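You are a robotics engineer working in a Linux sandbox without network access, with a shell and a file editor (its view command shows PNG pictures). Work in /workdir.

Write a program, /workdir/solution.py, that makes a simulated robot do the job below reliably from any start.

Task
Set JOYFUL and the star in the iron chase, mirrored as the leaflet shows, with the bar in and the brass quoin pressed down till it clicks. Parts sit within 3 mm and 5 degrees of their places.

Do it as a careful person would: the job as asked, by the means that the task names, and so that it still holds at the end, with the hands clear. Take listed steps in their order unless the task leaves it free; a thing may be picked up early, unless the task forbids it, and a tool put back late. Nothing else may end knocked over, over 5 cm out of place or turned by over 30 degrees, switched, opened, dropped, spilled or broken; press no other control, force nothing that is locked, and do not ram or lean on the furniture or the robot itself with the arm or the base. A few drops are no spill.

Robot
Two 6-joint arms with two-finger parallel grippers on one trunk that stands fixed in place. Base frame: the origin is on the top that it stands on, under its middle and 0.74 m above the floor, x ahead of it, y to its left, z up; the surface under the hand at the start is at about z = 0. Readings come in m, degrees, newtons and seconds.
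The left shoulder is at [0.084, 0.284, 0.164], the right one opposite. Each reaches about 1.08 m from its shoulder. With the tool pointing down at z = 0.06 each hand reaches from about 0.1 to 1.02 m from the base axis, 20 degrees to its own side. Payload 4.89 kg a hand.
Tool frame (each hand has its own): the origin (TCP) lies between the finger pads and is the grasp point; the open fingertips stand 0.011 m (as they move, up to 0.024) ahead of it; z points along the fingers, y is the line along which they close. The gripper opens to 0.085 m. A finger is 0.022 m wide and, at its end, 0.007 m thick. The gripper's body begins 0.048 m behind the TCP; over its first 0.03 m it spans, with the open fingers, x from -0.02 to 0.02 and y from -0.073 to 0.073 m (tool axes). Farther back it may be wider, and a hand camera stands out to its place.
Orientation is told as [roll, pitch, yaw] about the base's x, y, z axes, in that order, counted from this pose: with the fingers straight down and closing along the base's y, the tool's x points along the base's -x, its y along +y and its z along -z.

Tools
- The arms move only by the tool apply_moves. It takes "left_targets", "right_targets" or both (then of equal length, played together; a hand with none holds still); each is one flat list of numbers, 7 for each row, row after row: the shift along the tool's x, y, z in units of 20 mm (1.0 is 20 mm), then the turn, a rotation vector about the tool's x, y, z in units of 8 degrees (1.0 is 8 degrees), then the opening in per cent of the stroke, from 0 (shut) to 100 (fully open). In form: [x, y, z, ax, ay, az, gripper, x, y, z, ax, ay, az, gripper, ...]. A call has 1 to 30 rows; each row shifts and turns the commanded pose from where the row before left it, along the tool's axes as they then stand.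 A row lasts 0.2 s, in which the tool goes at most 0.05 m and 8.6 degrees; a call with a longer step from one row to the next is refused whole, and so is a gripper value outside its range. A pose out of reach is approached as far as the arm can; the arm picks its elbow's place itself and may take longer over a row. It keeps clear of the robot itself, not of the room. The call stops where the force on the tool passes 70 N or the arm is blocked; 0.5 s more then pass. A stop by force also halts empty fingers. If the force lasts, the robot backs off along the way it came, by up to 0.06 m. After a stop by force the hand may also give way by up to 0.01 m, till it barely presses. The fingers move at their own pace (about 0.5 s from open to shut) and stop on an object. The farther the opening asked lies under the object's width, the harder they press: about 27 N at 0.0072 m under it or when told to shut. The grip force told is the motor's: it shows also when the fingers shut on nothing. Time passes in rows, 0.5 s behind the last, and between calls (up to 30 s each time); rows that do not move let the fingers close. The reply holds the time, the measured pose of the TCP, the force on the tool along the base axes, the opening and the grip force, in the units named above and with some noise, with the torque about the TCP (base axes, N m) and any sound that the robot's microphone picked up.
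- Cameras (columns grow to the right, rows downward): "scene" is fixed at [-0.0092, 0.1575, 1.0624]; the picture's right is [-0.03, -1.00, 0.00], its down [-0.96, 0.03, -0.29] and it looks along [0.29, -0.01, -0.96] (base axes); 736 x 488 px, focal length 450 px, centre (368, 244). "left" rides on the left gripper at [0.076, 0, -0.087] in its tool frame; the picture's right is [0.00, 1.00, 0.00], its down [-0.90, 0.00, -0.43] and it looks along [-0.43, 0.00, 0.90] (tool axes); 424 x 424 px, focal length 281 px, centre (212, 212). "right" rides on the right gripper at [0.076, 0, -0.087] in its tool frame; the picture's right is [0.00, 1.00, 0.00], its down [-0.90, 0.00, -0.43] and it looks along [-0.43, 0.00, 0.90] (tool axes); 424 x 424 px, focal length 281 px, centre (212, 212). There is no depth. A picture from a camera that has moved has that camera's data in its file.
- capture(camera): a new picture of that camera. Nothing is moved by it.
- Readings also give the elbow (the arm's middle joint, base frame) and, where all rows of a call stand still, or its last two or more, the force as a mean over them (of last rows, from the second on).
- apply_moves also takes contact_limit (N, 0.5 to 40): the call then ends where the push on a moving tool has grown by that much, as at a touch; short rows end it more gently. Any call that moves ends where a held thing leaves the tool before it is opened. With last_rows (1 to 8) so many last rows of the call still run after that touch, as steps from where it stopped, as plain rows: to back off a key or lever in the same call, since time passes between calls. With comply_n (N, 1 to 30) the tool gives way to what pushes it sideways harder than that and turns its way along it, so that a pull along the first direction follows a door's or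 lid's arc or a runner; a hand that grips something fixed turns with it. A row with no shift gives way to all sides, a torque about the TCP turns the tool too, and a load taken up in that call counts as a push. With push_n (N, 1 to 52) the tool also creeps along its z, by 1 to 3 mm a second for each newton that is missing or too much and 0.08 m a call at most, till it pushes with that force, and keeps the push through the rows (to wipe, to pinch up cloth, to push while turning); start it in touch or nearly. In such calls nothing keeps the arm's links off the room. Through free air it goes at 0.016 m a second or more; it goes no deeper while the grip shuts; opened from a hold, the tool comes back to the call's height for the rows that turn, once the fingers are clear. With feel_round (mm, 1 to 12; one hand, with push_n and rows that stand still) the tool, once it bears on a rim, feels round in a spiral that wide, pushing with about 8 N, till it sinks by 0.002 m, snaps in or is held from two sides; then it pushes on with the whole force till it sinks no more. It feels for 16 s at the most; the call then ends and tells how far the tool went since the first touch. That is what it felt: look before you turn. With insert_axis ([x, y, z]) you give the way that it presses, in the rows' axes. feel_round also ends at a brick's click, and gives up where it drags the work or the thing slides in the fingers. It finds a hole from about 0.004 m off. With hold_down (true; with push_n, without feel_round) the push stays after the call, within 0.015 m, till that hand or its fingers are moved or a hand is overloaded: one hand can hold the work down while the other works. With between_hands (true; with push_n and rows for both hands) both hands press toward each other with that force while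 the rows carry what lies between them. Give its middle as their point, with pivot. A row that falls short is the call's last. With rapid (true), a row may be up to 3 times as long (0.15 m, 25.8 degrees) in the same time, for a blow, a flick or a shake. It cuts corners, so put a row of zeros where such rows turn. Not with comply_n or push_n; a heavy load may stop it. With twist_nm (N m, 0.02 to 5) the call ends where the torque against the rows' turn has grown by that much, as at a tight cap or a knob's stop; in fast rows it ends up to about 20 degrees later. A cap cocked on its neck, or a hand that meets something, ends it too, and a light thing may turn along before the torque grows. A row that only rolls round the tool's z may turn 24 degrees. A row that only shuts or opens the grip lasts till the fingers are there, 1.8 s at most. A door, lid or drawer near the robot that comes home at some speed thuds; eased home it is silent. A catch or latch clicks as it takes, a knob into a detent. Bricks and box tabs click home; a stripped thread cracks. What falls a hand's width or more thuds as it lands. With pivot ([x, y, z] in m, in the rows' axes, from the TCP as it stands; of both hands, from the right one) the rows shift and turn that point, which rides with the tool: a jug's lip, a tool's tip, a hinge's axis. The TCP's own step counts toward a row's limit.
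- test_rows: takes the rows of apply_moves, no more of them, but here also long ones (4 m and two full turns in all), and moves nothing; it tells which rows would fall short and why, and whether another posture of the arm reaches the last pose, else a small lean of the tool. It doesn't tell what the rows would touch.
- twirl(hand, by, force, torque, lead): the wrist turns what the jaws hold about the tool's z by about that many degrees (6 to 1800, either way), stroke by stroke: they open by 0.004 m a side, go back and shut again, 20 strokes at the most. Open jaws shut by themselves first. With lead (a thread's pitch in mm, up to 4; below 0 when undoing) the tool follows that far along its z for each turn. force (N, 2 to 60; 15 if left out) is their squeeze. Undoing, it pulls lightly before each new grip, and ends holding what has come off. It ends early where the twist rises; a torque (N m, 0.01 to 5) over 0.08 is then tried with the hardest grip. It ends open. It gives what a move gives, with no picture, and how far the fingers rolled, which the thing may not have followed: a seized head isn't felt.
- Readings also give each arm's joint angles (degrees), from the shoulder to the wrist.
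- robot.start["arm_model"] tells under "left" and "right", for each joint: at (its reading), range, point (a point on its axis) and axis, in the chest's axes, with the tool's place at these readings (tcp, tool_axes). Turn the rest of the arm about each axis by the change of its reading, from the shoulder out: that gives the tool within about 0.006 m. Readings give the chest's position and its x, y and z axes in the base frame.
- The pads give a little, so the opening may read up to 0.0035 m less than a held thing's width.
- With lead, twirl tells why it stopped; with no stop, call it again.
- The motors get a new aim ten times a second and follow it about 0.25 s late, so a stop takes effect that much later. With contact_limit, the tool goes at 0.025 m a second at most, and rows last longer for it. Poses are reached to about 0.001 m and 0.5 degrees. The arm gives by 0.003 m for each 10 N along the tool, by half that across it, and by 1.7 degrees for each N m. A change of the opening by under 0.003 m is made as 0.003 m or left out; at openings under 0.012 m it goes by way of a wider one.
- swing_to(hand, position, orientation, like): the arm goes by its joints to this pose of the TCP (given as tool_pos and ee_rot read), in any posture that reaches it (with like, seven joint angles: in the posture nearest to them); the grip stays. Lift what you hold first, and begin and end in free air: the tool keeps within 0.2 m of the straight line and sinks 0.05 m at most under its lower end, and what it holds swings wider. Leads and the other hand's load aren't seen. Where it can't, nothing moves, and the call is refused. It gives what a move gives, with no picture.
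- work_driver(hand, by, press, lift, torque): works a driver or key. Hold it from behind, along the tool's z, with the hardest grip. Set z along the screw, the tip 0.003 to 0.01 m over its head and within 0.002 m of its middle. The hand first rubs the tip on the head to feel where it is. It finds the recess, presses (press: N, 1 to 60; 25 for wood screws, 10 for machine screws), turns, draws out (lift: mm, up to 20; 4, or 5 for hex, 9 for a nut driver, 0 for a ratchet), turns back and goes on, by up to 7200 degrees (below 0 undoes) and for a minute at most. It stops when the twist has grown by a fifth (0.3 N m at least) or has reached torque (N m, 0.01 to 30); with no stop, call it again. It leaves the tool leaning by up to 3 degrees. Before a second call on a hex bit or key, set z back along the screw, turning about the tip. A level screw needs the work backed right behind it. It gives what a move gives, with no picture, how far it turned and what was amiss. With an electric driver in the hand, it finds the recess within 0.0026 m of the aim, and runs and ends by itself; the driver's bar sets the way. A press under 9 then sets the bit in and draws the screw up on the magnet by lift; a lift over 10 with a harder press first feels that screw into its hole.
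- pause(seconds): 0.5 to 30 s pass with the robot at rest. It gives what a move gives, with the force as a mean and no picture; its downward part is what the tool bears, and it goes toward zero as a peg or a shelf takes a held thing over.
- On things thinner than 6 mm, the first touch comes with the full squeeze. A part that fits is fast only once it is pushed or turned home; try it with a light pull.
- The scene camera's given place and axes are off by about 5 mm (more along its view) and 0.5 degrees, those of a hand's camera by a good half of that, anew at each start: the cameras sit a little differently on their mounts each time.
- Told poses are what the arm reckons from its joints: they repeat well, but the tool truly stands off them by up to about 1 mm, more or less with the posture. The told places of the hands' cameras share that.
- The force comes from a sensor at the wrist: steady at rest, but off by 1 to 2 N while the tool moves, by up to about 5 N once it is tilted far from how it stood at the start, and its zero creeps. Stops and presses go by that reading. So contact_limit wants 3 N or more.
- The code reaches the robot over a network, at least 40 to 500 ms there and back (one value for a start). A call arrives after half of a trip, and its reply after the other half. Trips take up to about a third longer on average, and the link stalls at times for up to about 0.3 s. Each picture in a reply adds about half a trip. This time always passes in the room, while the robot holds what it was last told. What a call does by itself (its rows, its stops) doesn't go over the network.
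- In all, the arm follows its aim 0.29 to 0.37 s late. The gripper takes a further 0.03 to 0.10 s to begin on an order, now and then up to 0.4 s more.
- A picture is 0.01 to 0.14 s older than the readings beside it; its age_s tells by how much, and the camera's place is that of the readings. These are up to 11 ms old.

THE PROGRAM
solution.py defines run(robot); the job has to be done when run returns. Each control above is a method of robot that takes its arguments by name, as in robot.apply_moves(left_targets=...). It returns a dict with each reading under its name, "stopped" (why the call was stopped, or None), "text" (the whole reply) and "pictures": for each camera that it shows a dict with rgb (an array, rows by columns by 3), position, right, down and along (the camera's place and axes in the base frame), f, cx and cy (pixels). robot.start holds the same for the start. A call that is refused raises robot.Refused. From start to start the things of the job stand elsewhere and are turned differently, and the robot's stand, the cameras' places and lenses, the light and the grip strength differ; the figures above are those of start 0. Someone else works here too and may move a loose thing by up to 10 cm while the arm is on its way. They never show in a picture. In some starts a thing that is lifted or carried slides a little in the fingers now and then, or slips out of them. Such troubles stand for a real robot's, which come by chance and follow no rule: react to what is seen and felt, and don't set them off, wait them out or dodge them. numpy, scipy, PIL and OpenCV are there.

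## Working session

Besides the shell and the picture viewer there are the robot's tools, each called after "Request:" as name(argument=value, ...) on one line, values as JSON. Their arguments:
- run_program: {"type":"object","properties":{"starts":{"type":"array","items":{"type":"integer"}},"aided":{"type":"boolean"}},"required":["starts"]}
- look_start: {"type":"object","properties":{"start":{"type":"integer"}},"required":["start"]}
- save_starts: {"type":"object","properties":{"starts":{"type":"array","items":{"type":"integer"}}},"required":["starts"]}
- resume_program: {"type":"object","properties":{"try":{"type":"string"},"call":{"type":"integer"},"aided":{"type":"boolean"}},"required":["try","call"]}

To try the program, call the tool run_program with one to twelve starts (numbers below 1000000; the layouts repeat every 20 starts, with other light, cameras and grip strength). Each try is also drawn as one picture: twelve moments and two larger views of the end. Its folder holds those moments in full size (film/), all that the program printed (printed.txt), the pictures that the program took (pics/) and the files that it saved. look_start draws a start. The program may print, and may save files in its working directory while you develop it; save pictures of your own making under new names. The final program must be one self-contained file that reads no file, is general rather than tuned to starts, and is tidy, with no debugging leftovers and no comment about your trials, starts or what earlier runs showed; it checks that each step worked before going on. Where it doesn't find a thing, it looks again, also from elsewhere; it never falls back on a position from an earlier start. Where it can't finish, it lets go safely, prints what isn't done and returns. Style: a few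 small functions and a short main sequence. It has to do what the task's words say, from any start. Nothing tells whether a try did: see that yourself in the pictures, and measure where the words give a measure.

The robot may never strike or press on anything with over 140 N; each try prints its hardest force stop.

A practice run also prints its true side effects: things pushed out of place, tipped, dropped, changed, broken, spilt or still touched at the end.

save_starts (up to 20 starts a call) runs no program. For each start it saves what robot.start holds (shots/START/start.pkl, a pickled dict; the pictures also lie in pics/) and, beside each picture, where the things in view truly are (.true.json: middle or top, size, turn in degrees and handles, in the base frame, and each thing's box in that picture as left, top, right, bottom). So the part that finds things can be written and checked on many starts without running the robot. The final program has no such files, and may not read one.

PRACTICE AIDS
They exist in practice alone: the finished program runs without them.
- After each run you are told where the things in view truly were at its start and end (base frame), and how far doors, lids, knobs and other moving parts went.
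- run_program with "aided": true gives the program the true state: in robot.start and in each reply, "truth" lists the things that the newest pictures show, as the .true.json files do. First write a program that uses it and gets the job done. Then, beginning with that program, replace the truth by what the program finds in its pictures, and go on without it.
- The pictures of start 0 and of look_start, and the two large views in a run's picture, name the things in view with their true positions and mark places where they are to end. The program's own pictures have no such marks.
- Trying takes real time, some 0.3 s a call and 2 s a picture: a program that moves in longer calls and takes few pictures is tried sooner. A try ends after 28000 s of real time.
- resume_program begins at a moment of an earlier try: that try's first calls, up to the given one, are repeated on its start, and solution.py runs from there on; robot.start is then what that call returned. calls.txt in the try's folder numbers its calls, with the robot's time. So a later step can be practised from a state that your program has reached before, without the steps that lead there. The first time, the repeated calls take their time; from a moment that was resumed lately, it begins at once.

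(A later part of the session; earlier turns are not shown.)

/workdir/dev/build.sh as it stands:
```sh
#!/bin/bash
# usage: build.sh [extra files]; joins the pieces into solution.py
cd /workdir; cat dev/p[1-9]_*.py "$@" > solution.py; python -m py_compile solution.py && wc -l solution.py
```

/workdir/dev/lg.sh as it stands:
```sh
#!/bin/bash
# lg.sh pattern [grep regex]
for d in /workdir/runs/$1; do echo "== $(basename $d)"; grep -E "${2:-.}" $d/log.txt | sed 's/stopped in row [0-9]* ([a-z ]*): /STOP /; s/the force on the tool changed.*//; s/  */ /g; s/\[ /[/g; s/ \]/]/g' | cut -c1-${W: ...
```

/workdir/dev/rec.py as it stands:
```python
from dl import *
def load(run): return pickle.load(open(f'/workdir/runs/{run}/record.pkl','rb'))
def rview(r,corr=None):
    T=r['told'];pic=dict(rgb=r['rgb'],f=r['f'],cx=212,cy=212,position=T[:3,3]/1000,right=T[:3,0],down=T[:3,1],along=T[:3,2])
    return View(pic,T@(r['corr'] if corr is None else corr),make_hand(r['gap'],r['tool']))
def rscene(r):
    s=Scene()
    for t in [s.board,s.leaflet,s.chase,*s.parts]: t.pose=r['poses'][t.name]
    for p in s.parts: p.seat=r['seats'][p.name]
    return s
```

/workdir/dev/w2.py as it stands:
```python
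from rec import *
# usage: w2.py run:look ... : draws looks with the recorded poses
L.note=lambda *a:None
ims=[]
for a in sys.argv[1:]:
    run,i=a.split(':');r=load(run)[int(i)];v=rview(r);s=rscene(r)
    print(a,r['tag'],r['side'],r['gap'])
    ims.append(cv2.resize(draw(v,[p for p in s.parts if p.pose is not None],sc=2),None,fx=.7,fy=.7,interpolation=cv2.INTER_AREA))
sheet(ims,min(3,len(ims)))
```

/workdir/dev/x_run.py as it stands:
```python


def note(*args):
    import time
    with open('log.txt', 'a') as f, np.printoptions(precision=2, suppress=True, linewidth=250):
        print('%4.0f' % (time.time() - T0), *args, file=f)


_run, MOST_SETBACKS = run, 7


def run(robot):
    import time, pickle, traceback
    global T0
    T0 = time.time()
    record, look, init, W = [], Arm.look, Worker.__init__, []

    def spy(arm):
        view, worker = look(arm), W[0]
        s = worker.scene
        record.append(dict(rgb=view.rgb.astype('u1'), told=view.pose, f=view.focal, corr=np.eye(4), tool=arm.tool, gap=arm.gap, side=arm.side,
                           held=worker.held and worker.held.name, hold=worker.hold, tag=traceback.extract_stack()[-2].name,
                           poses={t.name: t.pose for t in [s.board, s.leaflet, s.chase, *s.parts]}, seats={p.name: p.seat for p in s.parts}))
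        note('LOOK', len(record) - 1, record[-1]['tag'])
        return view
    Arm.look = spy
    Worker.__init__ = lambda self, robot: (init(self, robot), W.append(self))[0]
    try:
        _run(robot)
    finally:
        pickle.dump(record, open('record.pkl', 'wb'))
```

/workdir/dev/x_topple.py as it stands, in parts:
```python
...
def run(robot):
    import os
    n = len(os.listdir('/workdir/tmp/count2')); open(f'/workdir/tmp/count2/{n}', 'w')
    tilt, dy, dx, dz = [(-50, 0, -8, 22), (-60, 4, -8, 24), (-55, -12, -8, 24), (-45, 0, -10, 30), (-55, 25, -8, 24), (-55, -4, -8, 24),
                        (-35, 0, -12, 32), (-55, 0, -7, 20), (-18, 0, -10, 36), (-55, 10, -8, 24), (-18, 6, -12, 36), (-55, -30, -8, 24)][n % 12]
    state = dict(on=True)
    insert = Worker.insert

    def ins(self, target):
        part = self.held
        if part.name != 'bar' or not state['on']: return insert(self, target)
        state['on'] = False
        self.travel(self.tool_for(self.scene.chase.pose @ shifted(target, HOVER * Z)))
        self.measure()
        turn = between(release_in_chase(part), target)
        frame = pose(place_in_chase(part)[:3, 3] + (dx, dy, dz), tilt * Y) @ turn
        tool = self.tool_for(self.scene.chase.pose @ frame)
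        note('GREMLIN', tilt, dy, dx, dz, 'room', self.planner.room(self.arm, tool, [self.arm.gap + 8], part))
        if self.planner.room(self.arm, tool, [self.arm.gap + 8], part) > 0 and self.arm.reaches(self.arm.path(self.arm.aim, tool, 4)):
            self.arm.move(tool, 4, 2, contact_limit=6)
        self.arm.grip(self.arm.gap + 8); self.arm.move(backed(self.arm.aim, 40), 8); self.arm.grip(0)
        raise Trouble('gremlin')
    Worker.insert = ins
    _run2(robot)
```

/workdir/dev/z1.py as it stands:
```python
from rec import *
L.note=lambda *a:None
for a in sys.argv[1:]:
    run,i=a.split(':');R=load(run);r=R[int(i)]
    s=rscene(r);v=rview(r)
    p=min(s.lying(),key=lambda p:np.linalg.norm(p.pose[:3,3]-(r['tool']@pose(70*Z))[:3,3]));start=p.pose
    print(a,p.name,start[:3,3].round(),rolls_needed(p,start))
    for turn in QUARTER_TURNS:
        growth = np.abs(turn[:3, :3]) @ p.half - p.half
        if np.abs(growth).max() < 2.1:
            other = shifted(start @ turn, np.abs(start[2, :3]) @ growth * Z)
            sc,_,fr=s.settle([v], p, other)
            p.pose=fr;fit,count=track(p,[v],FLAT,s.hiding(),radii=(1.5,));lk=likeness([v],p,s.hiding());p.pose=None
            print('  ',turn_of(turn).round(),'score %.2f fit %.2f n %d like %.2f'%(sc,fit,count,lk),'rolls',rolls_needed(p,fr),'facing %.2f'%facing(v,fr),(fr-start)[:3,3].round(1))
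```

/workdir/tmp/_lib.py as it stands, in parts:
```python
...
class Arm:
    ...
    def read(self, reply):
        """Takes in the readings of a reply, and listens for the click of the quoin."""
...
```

Request:
run_program(starts=[600,601,602,603,604,605,606,608,609,612,613,616])

```text
start 600: the program ran to its end; ended at 542 s after 370 calls; force stops 0; side effects: none; picture: runs/045_start600/film.png
truly, at the start (base frame, m): letter j block middle [0.296, 0.043, 0.02], turned 55.0 degrees; letter o block middle [0.399, -0.26, 0.016], turned -177.0 degrees; letter y block middle [0.138, 0.179, 0.018], turned -121.0 degrees; letter f block middle [0.249, -0.22, 0.02], turned -99.0 degrees; letter u block middle [0.265, 0.2, 0.02], turned -113.0 degrees; letter l block middle [0.364, 0.115, 0.02], turned -70.0 degrees; star block middle [0.28, 0.115, 0.02], turned -60.0 degrees; spacing bar middle [0.353, -0.025, 0.017], turned -90.0 degrees; brass quoin middle [0.319, -0.088, 0.019], turned 83.0 degrees; greeting in type leaflet middle [0.54, 0.027, 0.133], turned -94.0 degrees; envelope pack middle [0.57, 0.465, 0.01], turned -83.0 degrees; letterpress board middle [0.265, -0.025, 0.004], turned -90.0 degrees; iron chase middle [0.215, -0.025, 0.017], turned -90.0 degrees; jute twine middle [0.58, -0.455, 0.037], turned 90.0 degrees
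truly, at the end (base frame, m): letter j block middle [0.234, -0.107, 0.025], turned -90.0 degrees; letter o block middle [0.234, -0.082, 0.025], turned -90.0 degrees; letter y block middle [0.234, -0.054, 0.025], turned -90.0 degrees; letter f block middle [0.234, -0.03, 0.025], turned -90.0 degrees; letter u block middle [0.234, -0.005, 0.025], turned -90.0 degrees; letter l block middle [0.234, 0.02, 0.025], turned -90.0 degrees; star block middle [0.234, 0.047, 0.025], turned -90.0 degrees; spacing bar middle [0.209, -0.026, 0.022], turned -90.0 degrees; brass quoin middle [0.19, -0.025, 0.024], turned 90.0 degrees; jute twine middle [0.58, -0.455, 0.037], turned 90.0 degrees; greeting in type leaflet middle [0.54, 0.027, 0.133], turned -94.0 degrees
Setback: gremlin.
Done: all is set and the quoin is home.

start 601: the program ran to its end; ended at 656 s after 426 calls; force stops 0; side effects: none; picture: runs/045_start601/film.png
truly, at the start (base frame, m): letter j block middle [0.366, 0.07, 0.02], turned 32.0 degrees; letter o block middle [0.227, -0.286, 0.02], turned -90.0 degrees; letter y block middle [0.139, 0.092, 0.018], turned -123.0 degrees; letter f block middle [0.322, -0.321, 0.02], turned 59.0 degrees; letter u block middle [0.135, 0.029, 0.017], turned 80.0 degrees; letter l block middle [0.362, -0.242, 0.02], turned 66.0 degrees; star block middle [0.308, 0.01, 0.02], turned 107.0 degrees; spacing bar middle [0.329, -0.125, 0.017], turned -61.0 degrees; brass quoin middle [0.358, 0.01, 0.019], turned 80.0 degrees; greeting in type leaflet middle [0.538, -0.1, 0.133], turned -95.0 degrees; envelope pack middle [0.57, 0.365, 0.01], turned -83.0 degrees; letterpress board middle [0.265, -0.125, 0.004], turned -90.0 degrees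; iron chase middle [0.215, -0.125, 0.017], turned -90.0 degrees
truly, at the end (base frame, m): letter j block middle [0.234, -0.207, 0.025], turned -90.0 degrees; letter o block middle [0.234, -0.183, 0.025], turned -90.0 degrees; letter y block middle [0.234, -0.155, 0.025], turned -90.0 degrees; letter f block middle [0.234, -0.13, 0.025], turned -90.0 degrees; letter u block middle [0.234, -0.105, 0.025], turned -90.0 degrees; letter l block middle [0.234, -0.08, 0.025], turned -90.0 degrees; star block middle [0.234, -0.053, 0.025], turned -90.0 degrees; spacing bar middle [0.209, -0.126, 0.022], turned -90.0 degrees; brass quoin middle [0.19, -0.125, 0.024], turned 90.0 degrees; greeting in type leaflet middle [0.538, -0.1, 0.133], turned -95.0 degrees; envelope pack middle [0.57, 0.365, 0.01], turned -83.0 degrees
Setback: Y does not lie where it was seen.
Setback: gremlin.
Setback: bar had to be slid along.
Done: all is set and the quoin is home.

start 602: the program ran to its end; ended at 551 s after 378 calls; force stops 0; side effects: none; picture: runs/045_start602/film.png
truly, at the start (base frame, m): letter j block middle [0.431, -0.001, 0.02], turned 72.0 degrees; letter o block middle [0.184, -0.226, 0.017], turned -90.0 degrees; letter y block middle [0.222, 0.14, 0.02], turned -101.0 degrees; letter f block middle [0.325, -0.24, 0.02], turned -10.0 degrees; letter u block middle [0.403, 0.246, 0.017], turned 31.0 degrees; letter l block middle [0.382, -0.236, 0.02], turned 68.0 degrees; star block middle [0.42, -0.151, 0.02], turned -56.0 degrees; spacing bar middle [0.363, -0.014, 0.017], turned -104.0 degrees; brass quoin middle [0.313, -0.189, 0.019], turned 174.0 degrees; greeting in type leaflet middle [0.606, 0.02, 0.133], turned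 -88.0 degrees; envelope pack middle [0.62, 0.465, 0.01], turned -83.0 degrees; jute twine middle [0.63, -0.455, 0.037], turned 90.0 degrees; letterpress board middle [0.315, -0.025, 0.004], turned -90.0 degrees
truly, at the end (base frame, m): letter j block middle [0.283, -0.107, 0.025], turned -90.0 degrees; letter o block middle [0.283, -0.082, 0.025], turned -90.0 degrees; letter y block middle [0.283, -0.054, 0.025], turned -90.0 degrees; letter f block middle [0.283, -0.03, 0.025], turned -90.0 degrees; letter u block middle [0.283, -0.004, 0.025], turned -90.0 degrees; letter l block middle [0.283, 0.02, 0.025], turned -90.0 degrees; star block middle [0.283, 0.047, 0.025], turned -90.0 degrees; spacing bar middle [0.258, -0.025, 0.022], turned -90.0 degrees; brass quoin middle [0.24, -0.025, 0.024], turned -90.0 degrees
Setback: the fingers did not close on F.
Setback: gremlin.
Done: all is set and the quoin is home.

start 603: the program ran to its end; ended at 656 s after 420 calls; force stops 0; side effects: none; picture: runs/045_start603/film.png
truly, at the start (base frame, m): letter j block middle [0.274, 0.106, 0.02], turned 106.0 degrees; letter o block middle [0.201, 0.064, 0.02], turned -163.0 degrees; letter y block middle [0.352, 0.183, 0.02], turned 30.0 degrees; letter f block middle [0.266, -0.243, 0.02], turned -121.0 degrees; letter u block middle [0.295, 0.182, 0.02], turned 47.0 degrees; letter l block middle [0.362, -0.2, 0.02], turned -128.0 degrees; star block middle [0.371, 0.078, 0.02], turned -180.0 degrees; spacing bar middle [0.394, -0.059, 0.014], turned 97.0 degrees; brass quoin middle [0.301, -0.075, 0.019], turned -90.0 degrees; greeting in type leaflet middle [0.548, -0.01, 0.133], turned -90.0 degrees; envelope pack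 middle [0.57, 0.415, 0.01], turned -83.0 degrees; letterpress board middle [0.265, -0.075, 0.004], turned -90.0 degrees; iron chase middle [0.215, -0.075, 0.017], turned -90.0 degrees
truly, at the end (base frame, m): letter j block middle [0.233, -0.157, 0.025], turned -90.0 degrees; letter o block middle [0.233, -0.133, 0.025], turned 90.0 degrees; letter f block middle [0.233, -0.08, 0.025], turned -90.0 degrees; letter u block middle [0.233, -0.055, 0.025], turned -90.0 degrees; letter l block middle [0.233, -0.03, 0.025], turned -90.0 degrees; star block middle [0.234, -0.003, 0.025], turned -90.0 degrees; spacing bar middle [0.208, -0.075, 0.022], turned 90.0 degrees; brass quoin middle [0.19, -0.075, 0.024], turned -90.0 degrees
Setback: gremlin.
Setback: quoin does not lie where it was seen.
Done: all is set and the quoin is home.

start 604: the program ran to its end; ended at 515 s after 368 calls; force stops 0; side effects: none; picture: runs/045_start604/film.png
truly, at the start (base frame, m): letter j block middle [0.426, -0.014, 0.02], turned 169.0 degrees; letter o block middle [0.209, -0.01, 0.02], turned -29.0 degrees; letter y block middle [0.335, 0.078, 0.02], turned 175.0 degrees; letter f block middle [0.344, -0.229, 0.02], turned -74.0 degrees; letter u block middle [0.246, 0.067, 0.02], turned 2.0 degrees; letter l block middle [0.377, -0.3, 0.02], turned -10.0 degrees; star block middle [0.305, -0.005, 0.02], turned 67.0 degrees; spacing bar middle [0.403, -0.175, 0.017], turned -90.0 degrees; brass quoin middle [0.357, -0.104, 0.019], turned -62.0 degrees; greeting in type leaflet middle [0.583, -0.164, 0.133], turned -89.0 degrees; envelope pack middle [0.62, 0.315, 0.01], turned -83.0 degrees; letterpress board middle [0.315, -0.175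, 0.004], turned -90.0 degrees; iron chase middle [0.265, -0.175, 0.017], turned -90.0 degrees; jute twine middle [0.63, -0.605, 0.037], turned 90.0 degrees
truly, at the end (base frame, m): letter j block middle [0.283, -0.257, 0.025], turned -90.0 degrees; letter o block middle [0.283, -0.232, 0.025], turned -90.0 degrees; letter y block middle [0.284, -0.204, 0.025], turned -90.0 degrees; letter f block middle [0.284, -0.18, 0.025], turned -90.0 degrees; letter u block middle [0.284, -0.155, 0.025], turned -90.0 degrees; letter l block middle [0.284, -0.13, 0.025], turned -90.0 degrees; star block middle [0.284, -0.103, 0.025], turned -90.0 degrees; spacing bar middle [0.259, -0.175, 0.022], turned -90.0 degrees; brass quoin middle [0.24, -0.175, 0.024], turned -90.0 degrees; greeting in type leaflet middle [0.583, -0.164, 0.133], turned -89.0 degrees; envelope pack middle [0.62, 0.315, 0.01], turned -83.0 degrees
Setback: gremlin.
Done: all is set and the quoin is home.

start 605: the program ran to its end; ended at 604 s after 397 calls; force stops 0; side effects: none; picture: runs/045_start605/film.png
truly, at the start (base frame, m): letter j block middle [0.397, 0.162, 0.02], turned -135.0 degrees; letter o block middle [0.221, -0.246, 0.02], turned 83.0 degrees; letter y block middle [0.256, 0.149, 0.02], turned 147.0 degrees; letter f block middle [0.302, -0.241, 0.02], turned 125.0 degrees; letter u block middle [0.365, 0.23, 0.02], turned -9.0 degrees; letter l block middle [0.346, -0.099, 0.02], turned -30.0 degrees; star block middle [0.345, 0.062, 0.02], turned 96.0 degrees; spacing bar middle [0.403, -0.025, 0.017], turned -90.0 degrees; brass quoin middle [0.351, -0.025, 0.019], turned -90.0 degrees; greeting in type leaflet middle [0.579, 0.043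, 0.133], turned -90.0 degrees; envelope pack middle [0.62, 0.465, 0.01], turned -83.0 degrees; letterpress board middle [0.315, -0.025, 0.004], turned -90.0 degrees; wax seal stand leaflet middle [0.609, 0.892, 0.113], turned -90.0 degrees; iron chase middle [0.265, -0.025, 0.017], turned -90.0 degrees
truly, at the end (base frame, m): letter j block middle [0.283, -0.106, 0.025], turned -90.0 degrees; letter o block middle [0.283, -0.082, 0.025], turned 90.0 degrees; letter y block middle [0.283, -0.054, 0.025], turned -90.0 degrees; letter f block middle [0.284, -0.03, 0.025], turned -90.0 degrees; letter u block middle [0.284, -0.004, 0.025], turned -90.0 degrees; letter l block middle [0.284, 0.02, 0.025], turned -90.0 degrees; star block middle [0.284, 0.047, 0.025], turned -90.0 degrees; spacing bar middle [0.258, -0.025, 0.022], turned -90.0 degrees; brass quoin middle [0.24, -0.025, 0.024], turned -90.0 degrees; greeting in type leaflet middle [0.579, 0.043, 0.133], turned -90.0 degrees
Setback: O does not lie where it was seen.
Setback: gremlin.
Setback: bar had to be slid along.
Done: all is set and the quoin is home.

start 606: the program ran to its end; ended at 681 s after 446 calls; force stops 0; side effects: none; picture: runs/045_start606/film.png
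truly, at the start (base frame, m): letter j block middle [0.254, 0.077, 0.02], turned 162.0 degrees; letter o block middle [0.116, -0.261, 0.02], turned -14.0 degrees; letter y block middle [0.232, 0.163, 0.02], turned -35.0 degrees; letter f block middle [0.344, -0.29, 0.017], turned 86.0 degrees; letter u block middle [0.14, 0.171, 0.02], turned -132.0 degrees; letter l block middle [0.254, -0.233, 0.02], turned -155.0 degrees; star block middle [0.25, 0.01, 0.02], turned -93.0 degrees; spacing bar middle [0.303, -0.075, 0.017], turned -90.0 degrees; brass quoin middle [0.251, -0.075, 0.019], turned -90.0 degrees; greeting in type leaflet middle [0.483, 0.053, 0.133], turned -94.0 degrees; envelope pack middle [0.52, 0.415, 0.01], turned -83.0 degrees; letterpress board middle [0.215, -0.075, 0.004], turned -90.0 degrees
truly, at the end (base frame, m): letter j block middle [0.184, -0.157, 0.025], turned -90.0 degrees; letter o block middle [0.183, -0.132, 0.025], turned -90.0 degrees; letter y block middle [0.183, -0.104, 0.025], turned -90.0 degrees; letter f block middle [0.183, -0.08, 0.025], turned -90.0 degrees; letter u block middle [0.183, -0.055, 0.025], turned -90.0 degrees; letter l block middle [0.183, -0.03, 0.025], turned -90.0 degrees; star block middle [0.183, -0.003, 0.025], turned -90.0 degrees; spacing bar middle [0.158, -0.075, 0.022], turned -90.0 degrees; brass quoin middle [0.14, -0.075, 0.024], turned -90.0 degrees; greeting in type leaflet middle [0.483, 0.053, 0.133], turned -94.0 degrees
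Setback: J does not lie where it was seen.
Setback: gremlin.
Setback: no hand can get to Y.
Done: all is set and the quoin is home.

start 608: the program ran to its end; ended at 763 s after 500 calls; force stops 0; side effects: none; picture: runs/045_start608/film.png
truly, at the start (base frame, m): letter j block middle [0.302, 0.183, 0.02], turned -110.0 degrees; letter o block middle [0.394, -0.284, 0.02], turned -40.0 degrees; letter y block middle [0.276, 0.134, 0.02], turned -120.0 degrees; letter f block middle [0.298, -0.162, 0.02], turned 157.0 degrees; letter u block middle [0.188, 0.212, 0.018], turned -84.0 degrees; letter l block middle [0.361, -0.083, 0.02], turned -114.0 degrees; star block middle [0.392, 0.127, 0.02], turned 135.0 degrees; spacing bar middle [0.403, -0.025, 0.017], turned -90.0 degrees; brass quoin middle [0.327, 0.126, 0.019], turned -82.0 degrees; greeting in type leaflet middle [0.596, -0.087, 0.133], turned -95.0 degrees; envelope pack middle [0.62, 0.465, 0.01], turned -83.0 degrees; letterpress board middle [0.315, -0.025, 0.004], turned -90.0 degrees; iron chase middle [0.265, -0.025, 0.017], turned -90.0 degrees; wax seal stand leaflet middle [0.609, 0.892, 0.113], turned -90.0 degrees
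truly, at the end (base frame, m): letter j block middle [0.283, -0.107, 0.025], turned -90.0 degrees; letter o block middle [0.283, -0.083, 0.025], turned -90.0 degrees; letter y block middle [0.283, -0.055, 0.025], turned -90.0 degrees; letter f block middle [0.283, -0.03, 0.025], turned -90.0 degrees; letter u block middle [0.283, -0.005, 0.025], turned -90.0 degrees; letter l block middle [0.283, 0.02, 0.025], turned -90.0 degrees; star block middle [0.283, 0.047, 0.025], turned -90.0 degrees; spacing bar middle [0.258, -0.026, 0.022], turned -90.0 degrees; brass quoin middle [0.24, -0.025, 0.024], turned -90.0 degrees; greeting in type leaflet middle [0.596, -0.087, 0.133], turned -95.0 degrees
Setback: the left arm did not get there: stopped in row 9 (left hand): the held thing left the tool; the commanded pose is now the measured one.
Setback: L does not go into its place.
Setback: gremlin.
Setback: bar had to be slid along.
Done: all is set and the quoin is home.

start 609: the program ran to its end; ended at 621 s after 354 calls; force stops 0; side effects: none; picture: runs/045_start609/film.png
truly, at the start (base frame, m): letter j block middle [0.427, 0.063, 0.02], turned 37.0 degrees; letter o block middle [0.27, -0.294, 0.02], turned 76.0 degrees; letter y block middle [0.245, 0.058, 0.02], turned 96.0 degrees; letter f block middle [0.34, -0.309, 0.02], turned -24.0 degrees; letter u block middle [0.204, 0.131, 0.02], turned -165.0 degrees; letter l block middle [0.445, -0.255, 0.017], turned -37.0 degrees; star block middle [0.301, 0.091, 0.02], turned 105.0 degrees; spacing bar middle [0.403, -0.125, 0.017], turned -90.0 degrees; brass quoin middle [0.354, -0.151, 0.019], turned 136.0 degrees; envelope pack middle [0.62, 0.365, 0.01], turned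 -83.0 degrees; greeting in type leaflet middle [0.591, -0.103, 0.133], turned -87.0 degrees; letterpress board middle [0.315, -0.125, 0.004], turned -90.0 degrees; iron chase middle [0.265, -0.125, 0.017], turned -90.0 degrees
truly, at the end (base frame, m): letter j block middle [0.284, -0.207, 0.025], turned -90.0 degrees; letter o block middle [0.284, -0.182, 0.025], turned 90.0 degrees; letter y block middle [0.284, -0.154, 0.025], turned -90.0 degrees; letter f block middle [0.284, -0.13, 0.025], turned -90.0 degrees; letter u block middle [0.284, -0.105, 0.025], turned -90.0 degrees; letter l block middle [0.284, -0.08, 0.025], turned -90.0 degrees; star block middle [0.284, -0.053, 0.025], turned -90.0 degrees; spacing bar middle [0.259, -0.125, 0.022], turned -90.0 degrees; brass quoin middle [0.24, -0.125, 0.024], turned 90.0 degrees; greeting in type leaflet middle [0.591, -0.103, 0.133], turned -87.0 degrees; envelope pack middle [0.62, 0.365, 0.01], turned -83.0 degrees
Setback: gremlin.
Done: all is set and the quoin is home.

start 612: the program ran to its end; ended at 1142 s after 706 calls; force stops 0; side effects: none; picture: runs/045_start612/film.png
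truly, at the start (base frame, m): letter j block middle [0.404, 0.082, 0.02], turned -78.0 degrees; letter o block middle [0.21, -0.359, 0.02], turned -125.0 degrees; letter y block middle [0.209, 0.058, 0.02], turned 80.0 degrees; letter f block middle [0.434, -0.315, 0.02], turned -14.0 degrees; letter u block middle [0.208, 0.115, 0.02], turned -69.0 degrees; letter l block middle [0.351, -0.269, 0.02], turned 164.0 degrees; star block middle [0.352, -0.066, 0.02], turned 168.0 degrees; spacing bar middle [0.418, -0.168, 0.017], turned -74.0 degrees; brass quoin middle [0.409, 0.016, 0.019], turned 172.0 degrees; greeting in type leaflet middle [0.603, -0.053, 0.133], turned -93.0 degrees; envelope pack middle [0.62, 0.365, 0.01], turned -83.0 degrees; letterpress board middle [0.315, -0.125, 0.004], turned -90.0 degrees; iron chase middle [0.265, -0.125, 0.017], turned -90.0 degrees
truly, at the end (base frame, m): letter j block middle [0.284, -0.207, 0.025], turned -90.0 degrees; letter o block middle [0.284, -0.183, 0.025], turned -90.0 degrees; letter y block middle [0.284, -0.155, 0.025], turned -90.0 degrees; letter f block middle [0.284, -0.13, 0.025], turned -90.0 degrees; letter u block middle [0.284, -0.105, 0.025], turned -90.0 degrees; letter l block middle [0.284, -0.081, 0.025], turned -90.0 degrees; star block middle [0.284, -0.053, 0.025], turned -90.0 degrees; spacing bar middle [0.259, -0.126, 0.022], turned -90.0 degrees; brass quoin middle [0.24, -0.125, 0.024], turned 90.0 degrees; greeting in type leaflet middle [0.603, -0.053, 0.133], turned -93.0 degrees; envelope pack middle [0.62, 0.365, 0.01], turned -83.0 degrees
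Setback: gremlin.
Setback: bar does not close up.
Setback: the fingers did not close on bar.
Setback: bar had to be slid along.
Done: all is set and the quoin is home.

start 613: the program ran to its end; ended at 841 s after 536 calls; force stops 0; side effects: none; picture: runs/045_start613/film.png
truly, at the start (base frame, m): letter j block middle [0.314, 0.154, 0.02], turned 125.0 degrees; letter o block middle [0.44, -0.266, 0.019], turned -151.0 degrees; letter y block middle [0.231, 0.128, 0.02], turned -143.0 degrees; letter f block middle [0.362, -0.113, 0.02], turned 25.0 degrees; letter u block middle [0.223, 0.181, 0.02], turned -84.0 degrees; letter l block middle [0.418, -0.171, 0.02], turned 149.0 degrees; star block middle [0.409, 0.112, 0.02], turned 132.0 degrees; spacing bar middle [0.403, -0.025, 0.017], turned -90.0 degrees; brass quoin middle [0.341, 0.013, 0.019], turned -85.0 degrees; greeting in type leaflet middle [0.587, -0.001, 0.133], turned -97.0 degrees; envelope pack middle [0.62, 0.465, 0.01], turned -83.0 degrees; letterpress board middle [0.315, -0.025, 0.004], turned -90.0 degrees; iron chase middle [0.265, -0.025, 0.017], turned -90.0 degrees
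truly, at the end (base frame, m): letter j block middle [0.284, -0.107, 0.025], turned -90.0 degrees; letter o block middle [0.284, -0.082, 0.025], turned -90.0 degrees; letter y block middle [0.284, -0.054, 0.025], turned -90.0 degrees; letter f block middle [0.284, -0.03, 0.025], turned -90.0 degrees; letter u block middle [0.284, -0.005, 0.025], turned -90.0 degrees; letter l block middle [0.284, 0.02, 0.025], turned -90.0 degrees; star block middle [0.284, 0.047, 0.025], turned -90.0 degrees; spacing bar middle [0.259, -0.025, 0.022], turned -90.0 degrees; brass quoin middle [0.24, -0.025, 0.024], turned -90.0 degrees
Setback: J does not lie where it was seen.
Setback: O did not come up.
Setback: the right arm did not get there: stopped in row 3 (right hand): the held thing left the tool; the commanded pose is now the measured one.
Setback: the right arm did not get there: stopped in row 10 (right hand): the held thing left the tool; the commanded pose is now the measured one.
Setback: gremlin.
Setback: bar had to be slid along.
Done: all is set and the quoin is home.

start 616: the program ran to its end; ended at 496 s after 355 calls; force stops 0; side effects: none; picture: runs/045_start616/film.png
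truly, at the start (base frame, m): letter j block middle [0.342, 0.174, 0.02], turned 179.0 degrees; letter o block middle [0.25, -0.267, 0.02], turned -85.0 degrees; letter y block middle [0.205, 0.125, 0.02], turned 168.0 degrees; letter f block middle [0.432, -0.204, 0.02], turned -28.0 degrees; letter u block middle [0.221, 0.203, 0.02], turned -41.0 degrees; letter l block middle [0.303, -0.164, 0.02], turned -94.0 degrees; star block middle [0.355, 0.096, 0.02], turned 46.0 degrees; spacing bar middle [0.403, -0.025, 0.017], turned -90.0 degrees; brass quoin middle [0.351, -0.025, 0.019], turned -90.0 degrees; envelope pack middle [0.62, 0.465, 0.01], turned -83.0 degrees; greeting in type leaflet middle [0.576, 0.048, 0.133], turned -93.0 degrees; letterpress board middle [0.315, -0.025, 0.004], turned -90.0 degrees; iron chase middle [0.265, -0.025, 0.017], turned -90.0 degrees
truly, at the end (base frame, m): letter j block middle [0.283, -0.107, 0.025], turned -90.0 degrees; letter o block middle [0.283, -0.083, 0.025], turned -90.0 degrees; letter y block middle [0.283, -0.055, 0.025], turned -90.0 degrees; letter f block middle [0.283, -0.03, 0.025], turned -90.0 degrees; letter u block middle [0.283, -0.005, 0.025], turned -90.0 degrees; letter l block middle [0.283, 0.02, 0.025], turned -90.0 degrees; star block middle [0.283, 0.047, 0.025], turned -90.0 degrees; spacing bar middle [0.258, -0.025, 0.022], turned -90.0 degrees; brass quoin middle [0.24, -0.025, 0.024], turned -90.0 degrees; greeting in type leaflet middle [0.576, 0.048, 0.133], turned -93.0 degrees
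Setback: gremlin.
Done: all is set and the quoin is home.
```

```bash
cd /workdir/dev; for d in ../runs/045*; do echo "== $d"; sed -n '/GREMLIN/,$p' $d/log.txt | grep -E 'GREMLIN|found bar|TROUBLE|pick [^q]|squeeze|drag|feel' | sed 's/  */ /g; s/\[ /[/g' | cut -c1-130; done
```

```text
== ../runs/045_start600
 472 GREMLIN -55 -12 -8 24 room -64.73164030951645
 477 TROUBLE gremlin 
 495 found bar 0.91 [201. -25. 23.] -1/0 True
 513 squeeze bar 60.1 [0.3 0.3 1.2] 12.5
 525 feel True [-0.62 0.46 -0.8 ] 0.09999999999999987
== ../runs/045_start601
 532 GREMLIN -55 25 -8 24 room 2.3935911706344655
 540 TROUBLE gremlin 
 558 found bar 0.80 [207. -101. 30.] 0/14 False
 566 drag bar [-0.02 -27. 0. ] True
 593 dragged [0.13 -27.14 -18.01] [-1.2 2.6 5.6]
 593 TROUBLE bar had to be slid along 
 612 found bar 0.83 [209. -126. 25.] -178/99 True
 629 squeeze bar 59.6 [0. -0.9 0.4] 13.4
 640 feel True [0.66 -0. 1.37] 0.1
== ../runs/045_start602
 463 GREMLIN -55 10 -8 24 room -66.7060980486329
 467 TROUBLE gremlin 
 485 found bar 0.79 [252. -25. 23.] 1/0 True
 501 squeeze bar 60.1 [0.2 -0.2 0.9] 10.8
 513 feel True [-0.46 0.43 -0.24] -0.5
== ../runs/045_start603
 507 GREMLIN -55 -4 -8 24 room -17.90918539738408
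 512 TROUBLE gremlin 
 529 found bar 0.91 [202. -75. 23.] -0/0 True
 547 squeeze bar 60.0 [0.6 -0.4 0.2] 10.1
 560 feel True [0.16 0.02 0.68] -0.10000000000000003
 570 TROUBLE quoin does not lie where it was seen 
 611 squeeze bar 59.6 [-0.1 0.6 0.1] 10.2
 623 feel True [0.79 0.02 0.28] -0.3
== ../runs/045_start604
 451 GREMLIN -50 0 -8 22 room -1
 455 TROUBLE gremlin 
 474 found bar 0.90 [251. -175. 23.] -0/0 True
 491 squeeze bar 59.6 [-0.8 0.5 0.9] 16.8
 504 feel True [0.53 0. -0.12] 0.39999999999999997
== ../runs/045_start605
 457 GREMLIN -55 -30 -8 24 room -41.55869775926638
 461 TROUBLE gremlin 
 480 found bar 0.77 [253. -26. 27.] 0/4 False
 488 drag bar [0.01 3.17 0. ] True
 520 dragged [0.27 4.64 -11.07] [-0.6 -3.7 6.3]
 520 TROUBLE bar had to be slid along 
 542 found bar 0.92 [252. -25. 23.] -0/0 True
 564 squeeze bar 59.7 [0.1 0.2 0.1] 17.0
 577 feel True [0. 0.37 -0.52] 0.8
== ../runs/045_start606
 541 GREMLIN -55 0 -7 20 room 2.8225487947779135
 549 TROUBLE gremlin 
 569 found bar 0.79 [153. -75. 26.] 0/4 False
 600 TROUBLE no hand can get to Y 
 618 found bar 0.91 [153. -75. 23.] 0/0 True
 636 squeeze bar 60.0 [-0.8 0.3 0. ] 10.1
 648 feel True [-0.18 0. 0.47] 0.6
== ../runs/045_start608
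 602 GREMLIN -18 6 -12 36 room 24.963488070632934
 608 TROUBLE gremlin 
 626 found bar 0.84 [254. -16. 29.] -1/4 False
 633 drag bar [-0.04 -11.89 -0. ] True
 660 dragged [-0.12 -8.87 -16.09] [0. 1.4 3.1]
 660 TROUBLE bar had to be slid along 
 678 found bar 0.84 [256. -25. 25.] 1/88 True
 695 squeeze bar 59.7 [-0.5 -0.8 -0.3] 14.8
 707 feel True [-1.1 -0.66 0.09] -0.39999999999999997
== ../runs/045_start609
 528 GREMLIN -45 0 -10 30 room 18.383656717845845
 536 TROUBLE gremlin 
 560 found bar 0.86 [251. -125. 23.] -1/0 True
 583 squeeze bar 59.7 [-4.5 -2.7 2. ] 9.9
 600 feel True [-0.05 0.34 0.57] 0.19999999999999996
== ../runs/045_start612
 428 GREMLIN -35 0 -12 32 room 21.707022040212028
 434 TROUBLE gremlin 
 453 found bar 0.88 [254. -126. 21.] 74/90 True
 481 squeeze bar 63.6 [-2.5 0.1 1.8] 24.2
 485 TROUBLE bar does not close up 
 500 found bar 0.89 [255. -127. 21.] 78/90 False
 504 drag bar None False
 517 pick star rolls 0 right hold [-0. 0. 28.65] lean 0 open 50 moved [1.57 1.23 0.01] [0. 0. 0.07]
 542 drag bar None False
 552 pick L rolls 0 right hold [-2.5 0. 28.65] lean 0 open 50 moved [1.42 1.64 0. ] [-0.01 0. 0.08]
 589 pick U rolls 0 right hold [-0. 0. 28.65] lean 0 open 50 moved [1.18 1.78 0.01] [-0.01 0. -0.65]
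 623 pick F rolls 0 right hold [2.5 0. 28.65] lean 0 open 50 moved [1.42 0.62 0. ] [-0. -0. 0.79]
 657 found bar 0.74 [255. -125. 21.] 82/90 False
 657 pick bar rolls 2 right hold [2.5 0. 24.13] lean 30 open 25 moved [-0.4 1.78 0.01] [0.89 -0. 0.01]
 691 pick F rolls 0 right hold [-2.5 0. 26.65] lean 0 open 50 moved [-0.11 -0.65 0.02] [0.01 0. -0.25]
 736 pick U rolls 0 right hold [-0. 0. 26.65] lean 0 open 50 moved [0.3 0.24 0.01] [-0.01 0. 0.18]
 779 pick L rolls 0 right hold [2.5 0. 26.65] lean 0 open 50 moved [0.03 -0.85 0. ] [-0. 0. -0.52]
 820 pick star rolls 0 right hold [-0. 0. 26.65] lean 0 open 50 moved [-0.59 0.61 0. ] [-0.01 0.01 0.1 ]
 861 found bar 0.74 [374. -226. 102.] 1/90 False
 868 found bar 0.60 [375. -229. 101.] -0/90 False
 868 pick bar rolls 1 right hold [0. 0. 24.4] lean 60 open 28 moved [0.6 -3.03 -0. ] [0. -1.3 -0.04]
 876 TROUBLE the fingers did not close on bar 
 921 found bar 0.68 [373. -228. 99.] 91/90 False
 942 drag bar [34.64 20. 0. ] True
 964 dragged [33.53 19.29 -2.71] [0.1 -0.1 5.1]
 964 TROUBLE bar had to be slid along 
 980 found bar 0.84 [375. -119. 16.] 76/90 False
 991 found bar 0.71 [377. -117. 16.] -38/90 False
 991 pick bar rolls 2 right hold [-2.5 0. 24.13] lean 30 open 32 moved [2.04 1.52 0.01] [0.3 -0. -0. ]
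1019 found bar 0.74 [272. 93. 98.] 90/90 False
1019 pick bar rolls 1 right hold [0. 0. 24.4] lean 60 open 28 moved [0.3 0.53 -0.02] [0.01 0.26 -0.08]
1045 found bar 0.63 [305. 53. 17.] -90/0 False
1053 found bar 0.61 [304. 53. 17.] -90/0 False
1053 pick bar rolls 0 right hold [2.5 0. 26.4] lean 0 open 28 moved [-1.07 0.32 -0.02] [-0.02 -0. 0.07]
1094 squeeze bar 59.5 [4.3 3.3 -0.3] 12.3
1105 feel True [0.32 -0.52 0.36] 0.5
== ../runs/045_start613
 783 GREMLIN -60 4 -8 24 room -76.63379091372053
 787 TROUBLE gremlin 
 803 found bar 0.75 [254. -26. 32.] 0/9 False
 812 drag bar [0. 3.54 0. ] True
 821 dragged [-0.47 1.03 -23.13] [-1. -1.4 5.7]
 821 TROUBLE bar had to be slid along 
 840 found bar 0.90 [252. -26. 23.] -0/0 True
 857 squeeze bar 59.5 [0.2 0.2 1.2] 16.0
 867 feel True [0.04 -0.29 0.07] -0.5
== ../runs/045_start616
 409 GREMLIN -18 0 -10 36 room 27.813199211351613
 414 TROUBLE gremlin 
 430 found bar 0.88 [251. -25. 23.] 0/0 True
 448 squeeze bar 59.7 [0.2 0.3 0.2] 13.4
 460 feel True [0.45 0.21 0.5 ] -0.30000000000000004
```

```bash
cd /workdir/dev; export OMP_NUM_THREADS=1; W=170 ./lg.sh '045_start612' '.' | awk '($1>=655 && $1<=682) || ($1>=850 && $1<=925)'; grep -h 'pick bar rolls 1' -B1 ../runs/03[4-9]*/log.txt ../runs/04*/log.txt | grep found | awk '{print $4}' | sort | tr '\n' ' '
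```

```text
 656 LOOK 57 pick
 657 found bar 0.74 [255. -125. 21.] 82/90 False
 657 pick bar rolls 2 right hold [2.5 0. 24.13] lean 30 open 25 moved [-0.4 1.78 0.01] [0.89 -0. 0.01]
 662 gap 17.9 18.0
 675 LOOK 58 measure
 676 fits [0.55 0.57 0.59 0.6 0.6 0.58 0.29 0.04] free [0.48 0.31 -1.49]
 676 in hand bar fit 0.60 moved [0.1 0.19 0.18] [0.01 -0.31 0.21]
 680 SHORT [1.43 0.62 -0.98] [1.7 1.1 2.1] STOP 
 851 LOOK 74 inspect
 851 chase fit 0.78 434 [265.14 -125.55 13.53] -0.03
 851 SEAT star fit 0.96 score 0.96 72 [-0.48 0.12 0.] free 0.92 [-0.54 0.09 0.33] 0.9
 861 LOOK 75 pick
 861 found bar 0.74 [374. -226. 102.] 1/90 False
 868 LOOK 76 pick
 868 found bar 0.60 [375. -229. 101.] -0/90 False
 868 pick bar rolls 1 right hold [0. 0. 24.4] lean 60 open 28 moved [0.6 -3.03 -0.] [0. -1.3 -0.04]
 873 gap 18.5 14.0
 876 TROUBLE the fingers did not close on bar 
 884 LOOK 77 look_down
 886 LOOK 78 look_down
 890 LOOK 79 look_down
 890 chase fit 0.65 1943 [262.89 -126.64 13.53] -0.00
 890 SEAT J fit 0.83 score 0.83 181 [0.51 -0.18 0.] free 0.76 [0.33 -0.13 0.4] 1.6
 890 SEAT O fit 0.85 score 0.85 228 [0.28 0.22 0.01] free 0.81 [0.06 0.22 0.18] 1.5
 890 SEAT Y fit 0.83 score 0.83 165 [0.22 0.5 0.] free 0.75 [-0.04 0.56 0.28] 1.7
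 890 SEAT F fit 0.90 score 0.90 153 [-0.29 0.46 0.] free 0.78 [-0.54 0.59 0.09] 1.5
 891 SEAT U fit 0.90 score 0.90 194 [-0.39 0.56 0.] free 0.79 [-0.61 0.53 0.18] 1.6
 891 SEAT L fit 0.80 score 0.80 138 [-0.01 0.72 0.] free 0.80 [-0.24 0.63 -0.16] 1.1
 891 SEAT star fit 0.86 score 0.86 208 [-0.22 0.19 0.] free 0.87 [-0.85 0.33 -0.37] 2.3
 894 found quoin 0.90 [407. 15. 19.] 82/0 False
 921 found bar 0.68 [373. -228. 99.] 91/90 False
0.60 0.74 0.96 1.00 1.00 1.05 1.05 1.06 1.07 1.08 1.08 1.08 1.10 
```

```bash
cd /workdir/dev; export OMP_NUM_THREADS=1; python z1.py 045_start612:75 045_start612:76; python w2.py 045_start612:57 045_start612:58 045_start612:75 045_start612:76 045_start612:77 045_start612:78
```

```text
045_start612:75 bar [ 373. -227.   98.] 1
   [180.   0.   0.] score 0.69 fit 0.73 n 141 like 0.94 rolls 1 facing -0.01 [-0.8  0.   0. ]
   [  0. 180.   0.] score 0.69 fit 0.73 n 141 like 0.94 rolls 1 facing -0.01 [-0.8  0.   0. ]
   [  0.   0. 180.] score 0.62 fit 0.65 n 129 like 0.94 rolls 1 facing -0.02 [-0.2 -0.4  0. ]
   [0. 0. 0.] score 0.61 fit 0.65 n 129 like 0.93 rolls 1 facing -0.02 [-0.2 -0.4  0. ]
   [ 0. 90.  0.] score 0.74 fit 0.74 n 78 like 1.00 rolls 1 facing 0.32 [1.  0.6 3. ]
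   [ -0. -90.  -0.] score 0.48 fit 0.48 n 134 like 1.00 rolls 1 facing -0.32 [1.4 1.1 0. ]
   [127.   0. 127.] score 0.74 fit 0.74 n 78 like 1.00 rolls 1 facing 0.32 [1.  0.6 3. ]
   [ 127.    0. -127.] score 0.48 fit 0.48 n 134 like 1.00 rolls 1 facing -0.32 [1.4 1.1 0. ]
045_start612:76 bar [ 374. -226.  102.] 1
   [180.   0.   0.] score 0.25 fit 0.44 n 203 like 1.00 rolls 1 facing -0.92 [-1.4  4.5 -0. ]
   [  0. 180.   0.] score 0.25 fit 0.44 n 203 like 1.00 rolls 1 facing -0.92 [-1.4  4.5 -0. ]
   [  0.   0. 180.] score 0.48 fit 0.48 n 90 like 1.00 rolls 1 facing 1.00 [ 0.6 -3.  -0. ]
   [0. 0. 0.] score 0.48 fit 0.48 n 90 like 1.00 rolls 1 facing 1.00 [ 0.6 -3.  -0. ]
   [ 0. 90.  0.] score 0.03 fit 0.43 n 165 like 0.43 rolls 1 facing 0.22 [ 0.  -4.5 -4. ]
   [ -0. -90.  -0.] score 0.34 fit 0.04 n 85 like 0.72 rolls 1 facing 0.63 [-4.3 -5.3 -4. ]
   [127.   0. 127.] score 0.03 fit 0.43 n 165 like 0.43 rolls 1 facing 0.22 [ 0.  -4.5 -4. ]
   [ 127.    0. -127.] score 0.34 fit 0.04 n 85 like 0.73 rolls 1 facing 0.63 [-4.3 -5.3 -4. ]
045_start612:57 pick right 24.8
045_start612:58 measure right 17.9
045_start612:75 pick right 32.0
045_start612:76 pick right 27.900000000000002
045_start612:77 look_down right 85.2
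045_start612:78 look_down right 85.2
```

View /workdir/tmp/a.png

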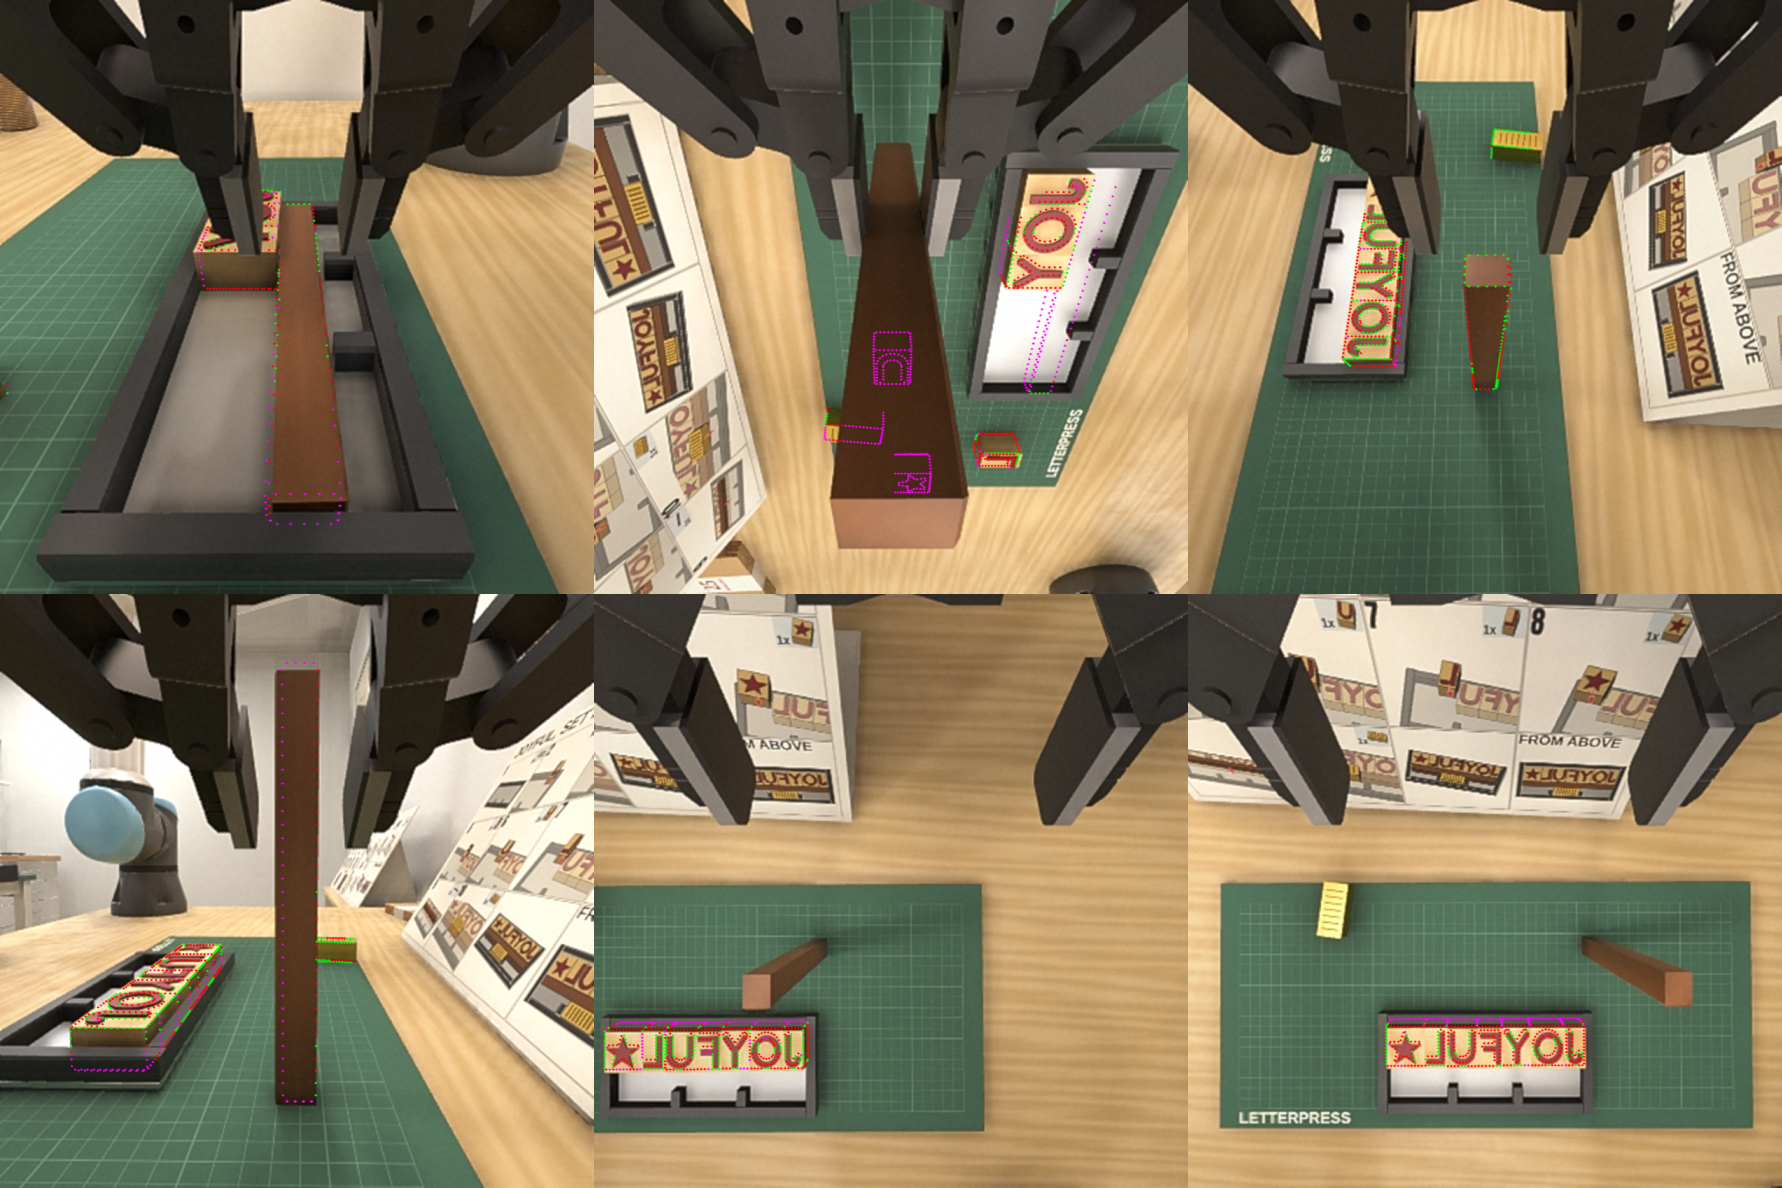

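```bash
cd /workdir/dev; python - <<'E'
import re
s=open('x_topple.py').read()
i=s.index('[(-50');j=s.index('[n % 12]')
s=s[:i]+'[(-35, 0, -12, 32), (-35, 5, -12, 32), (-38, 0, -13, 32), (-35, -12, -12, 32), (-35, 0, -12, 32), (-40, 20, -13, 32), (-35, -4, -12, 32), (-38, 0, -12, 28)][n % 8]'+s[j+8:]
open('x_topple.py','w').write(s)
E
rm -f ../tmp/count2/*; cd ..; bash dev/build.sh dev/x_run.py dev/x_topple.py
```

```text
1960 solution.py
```

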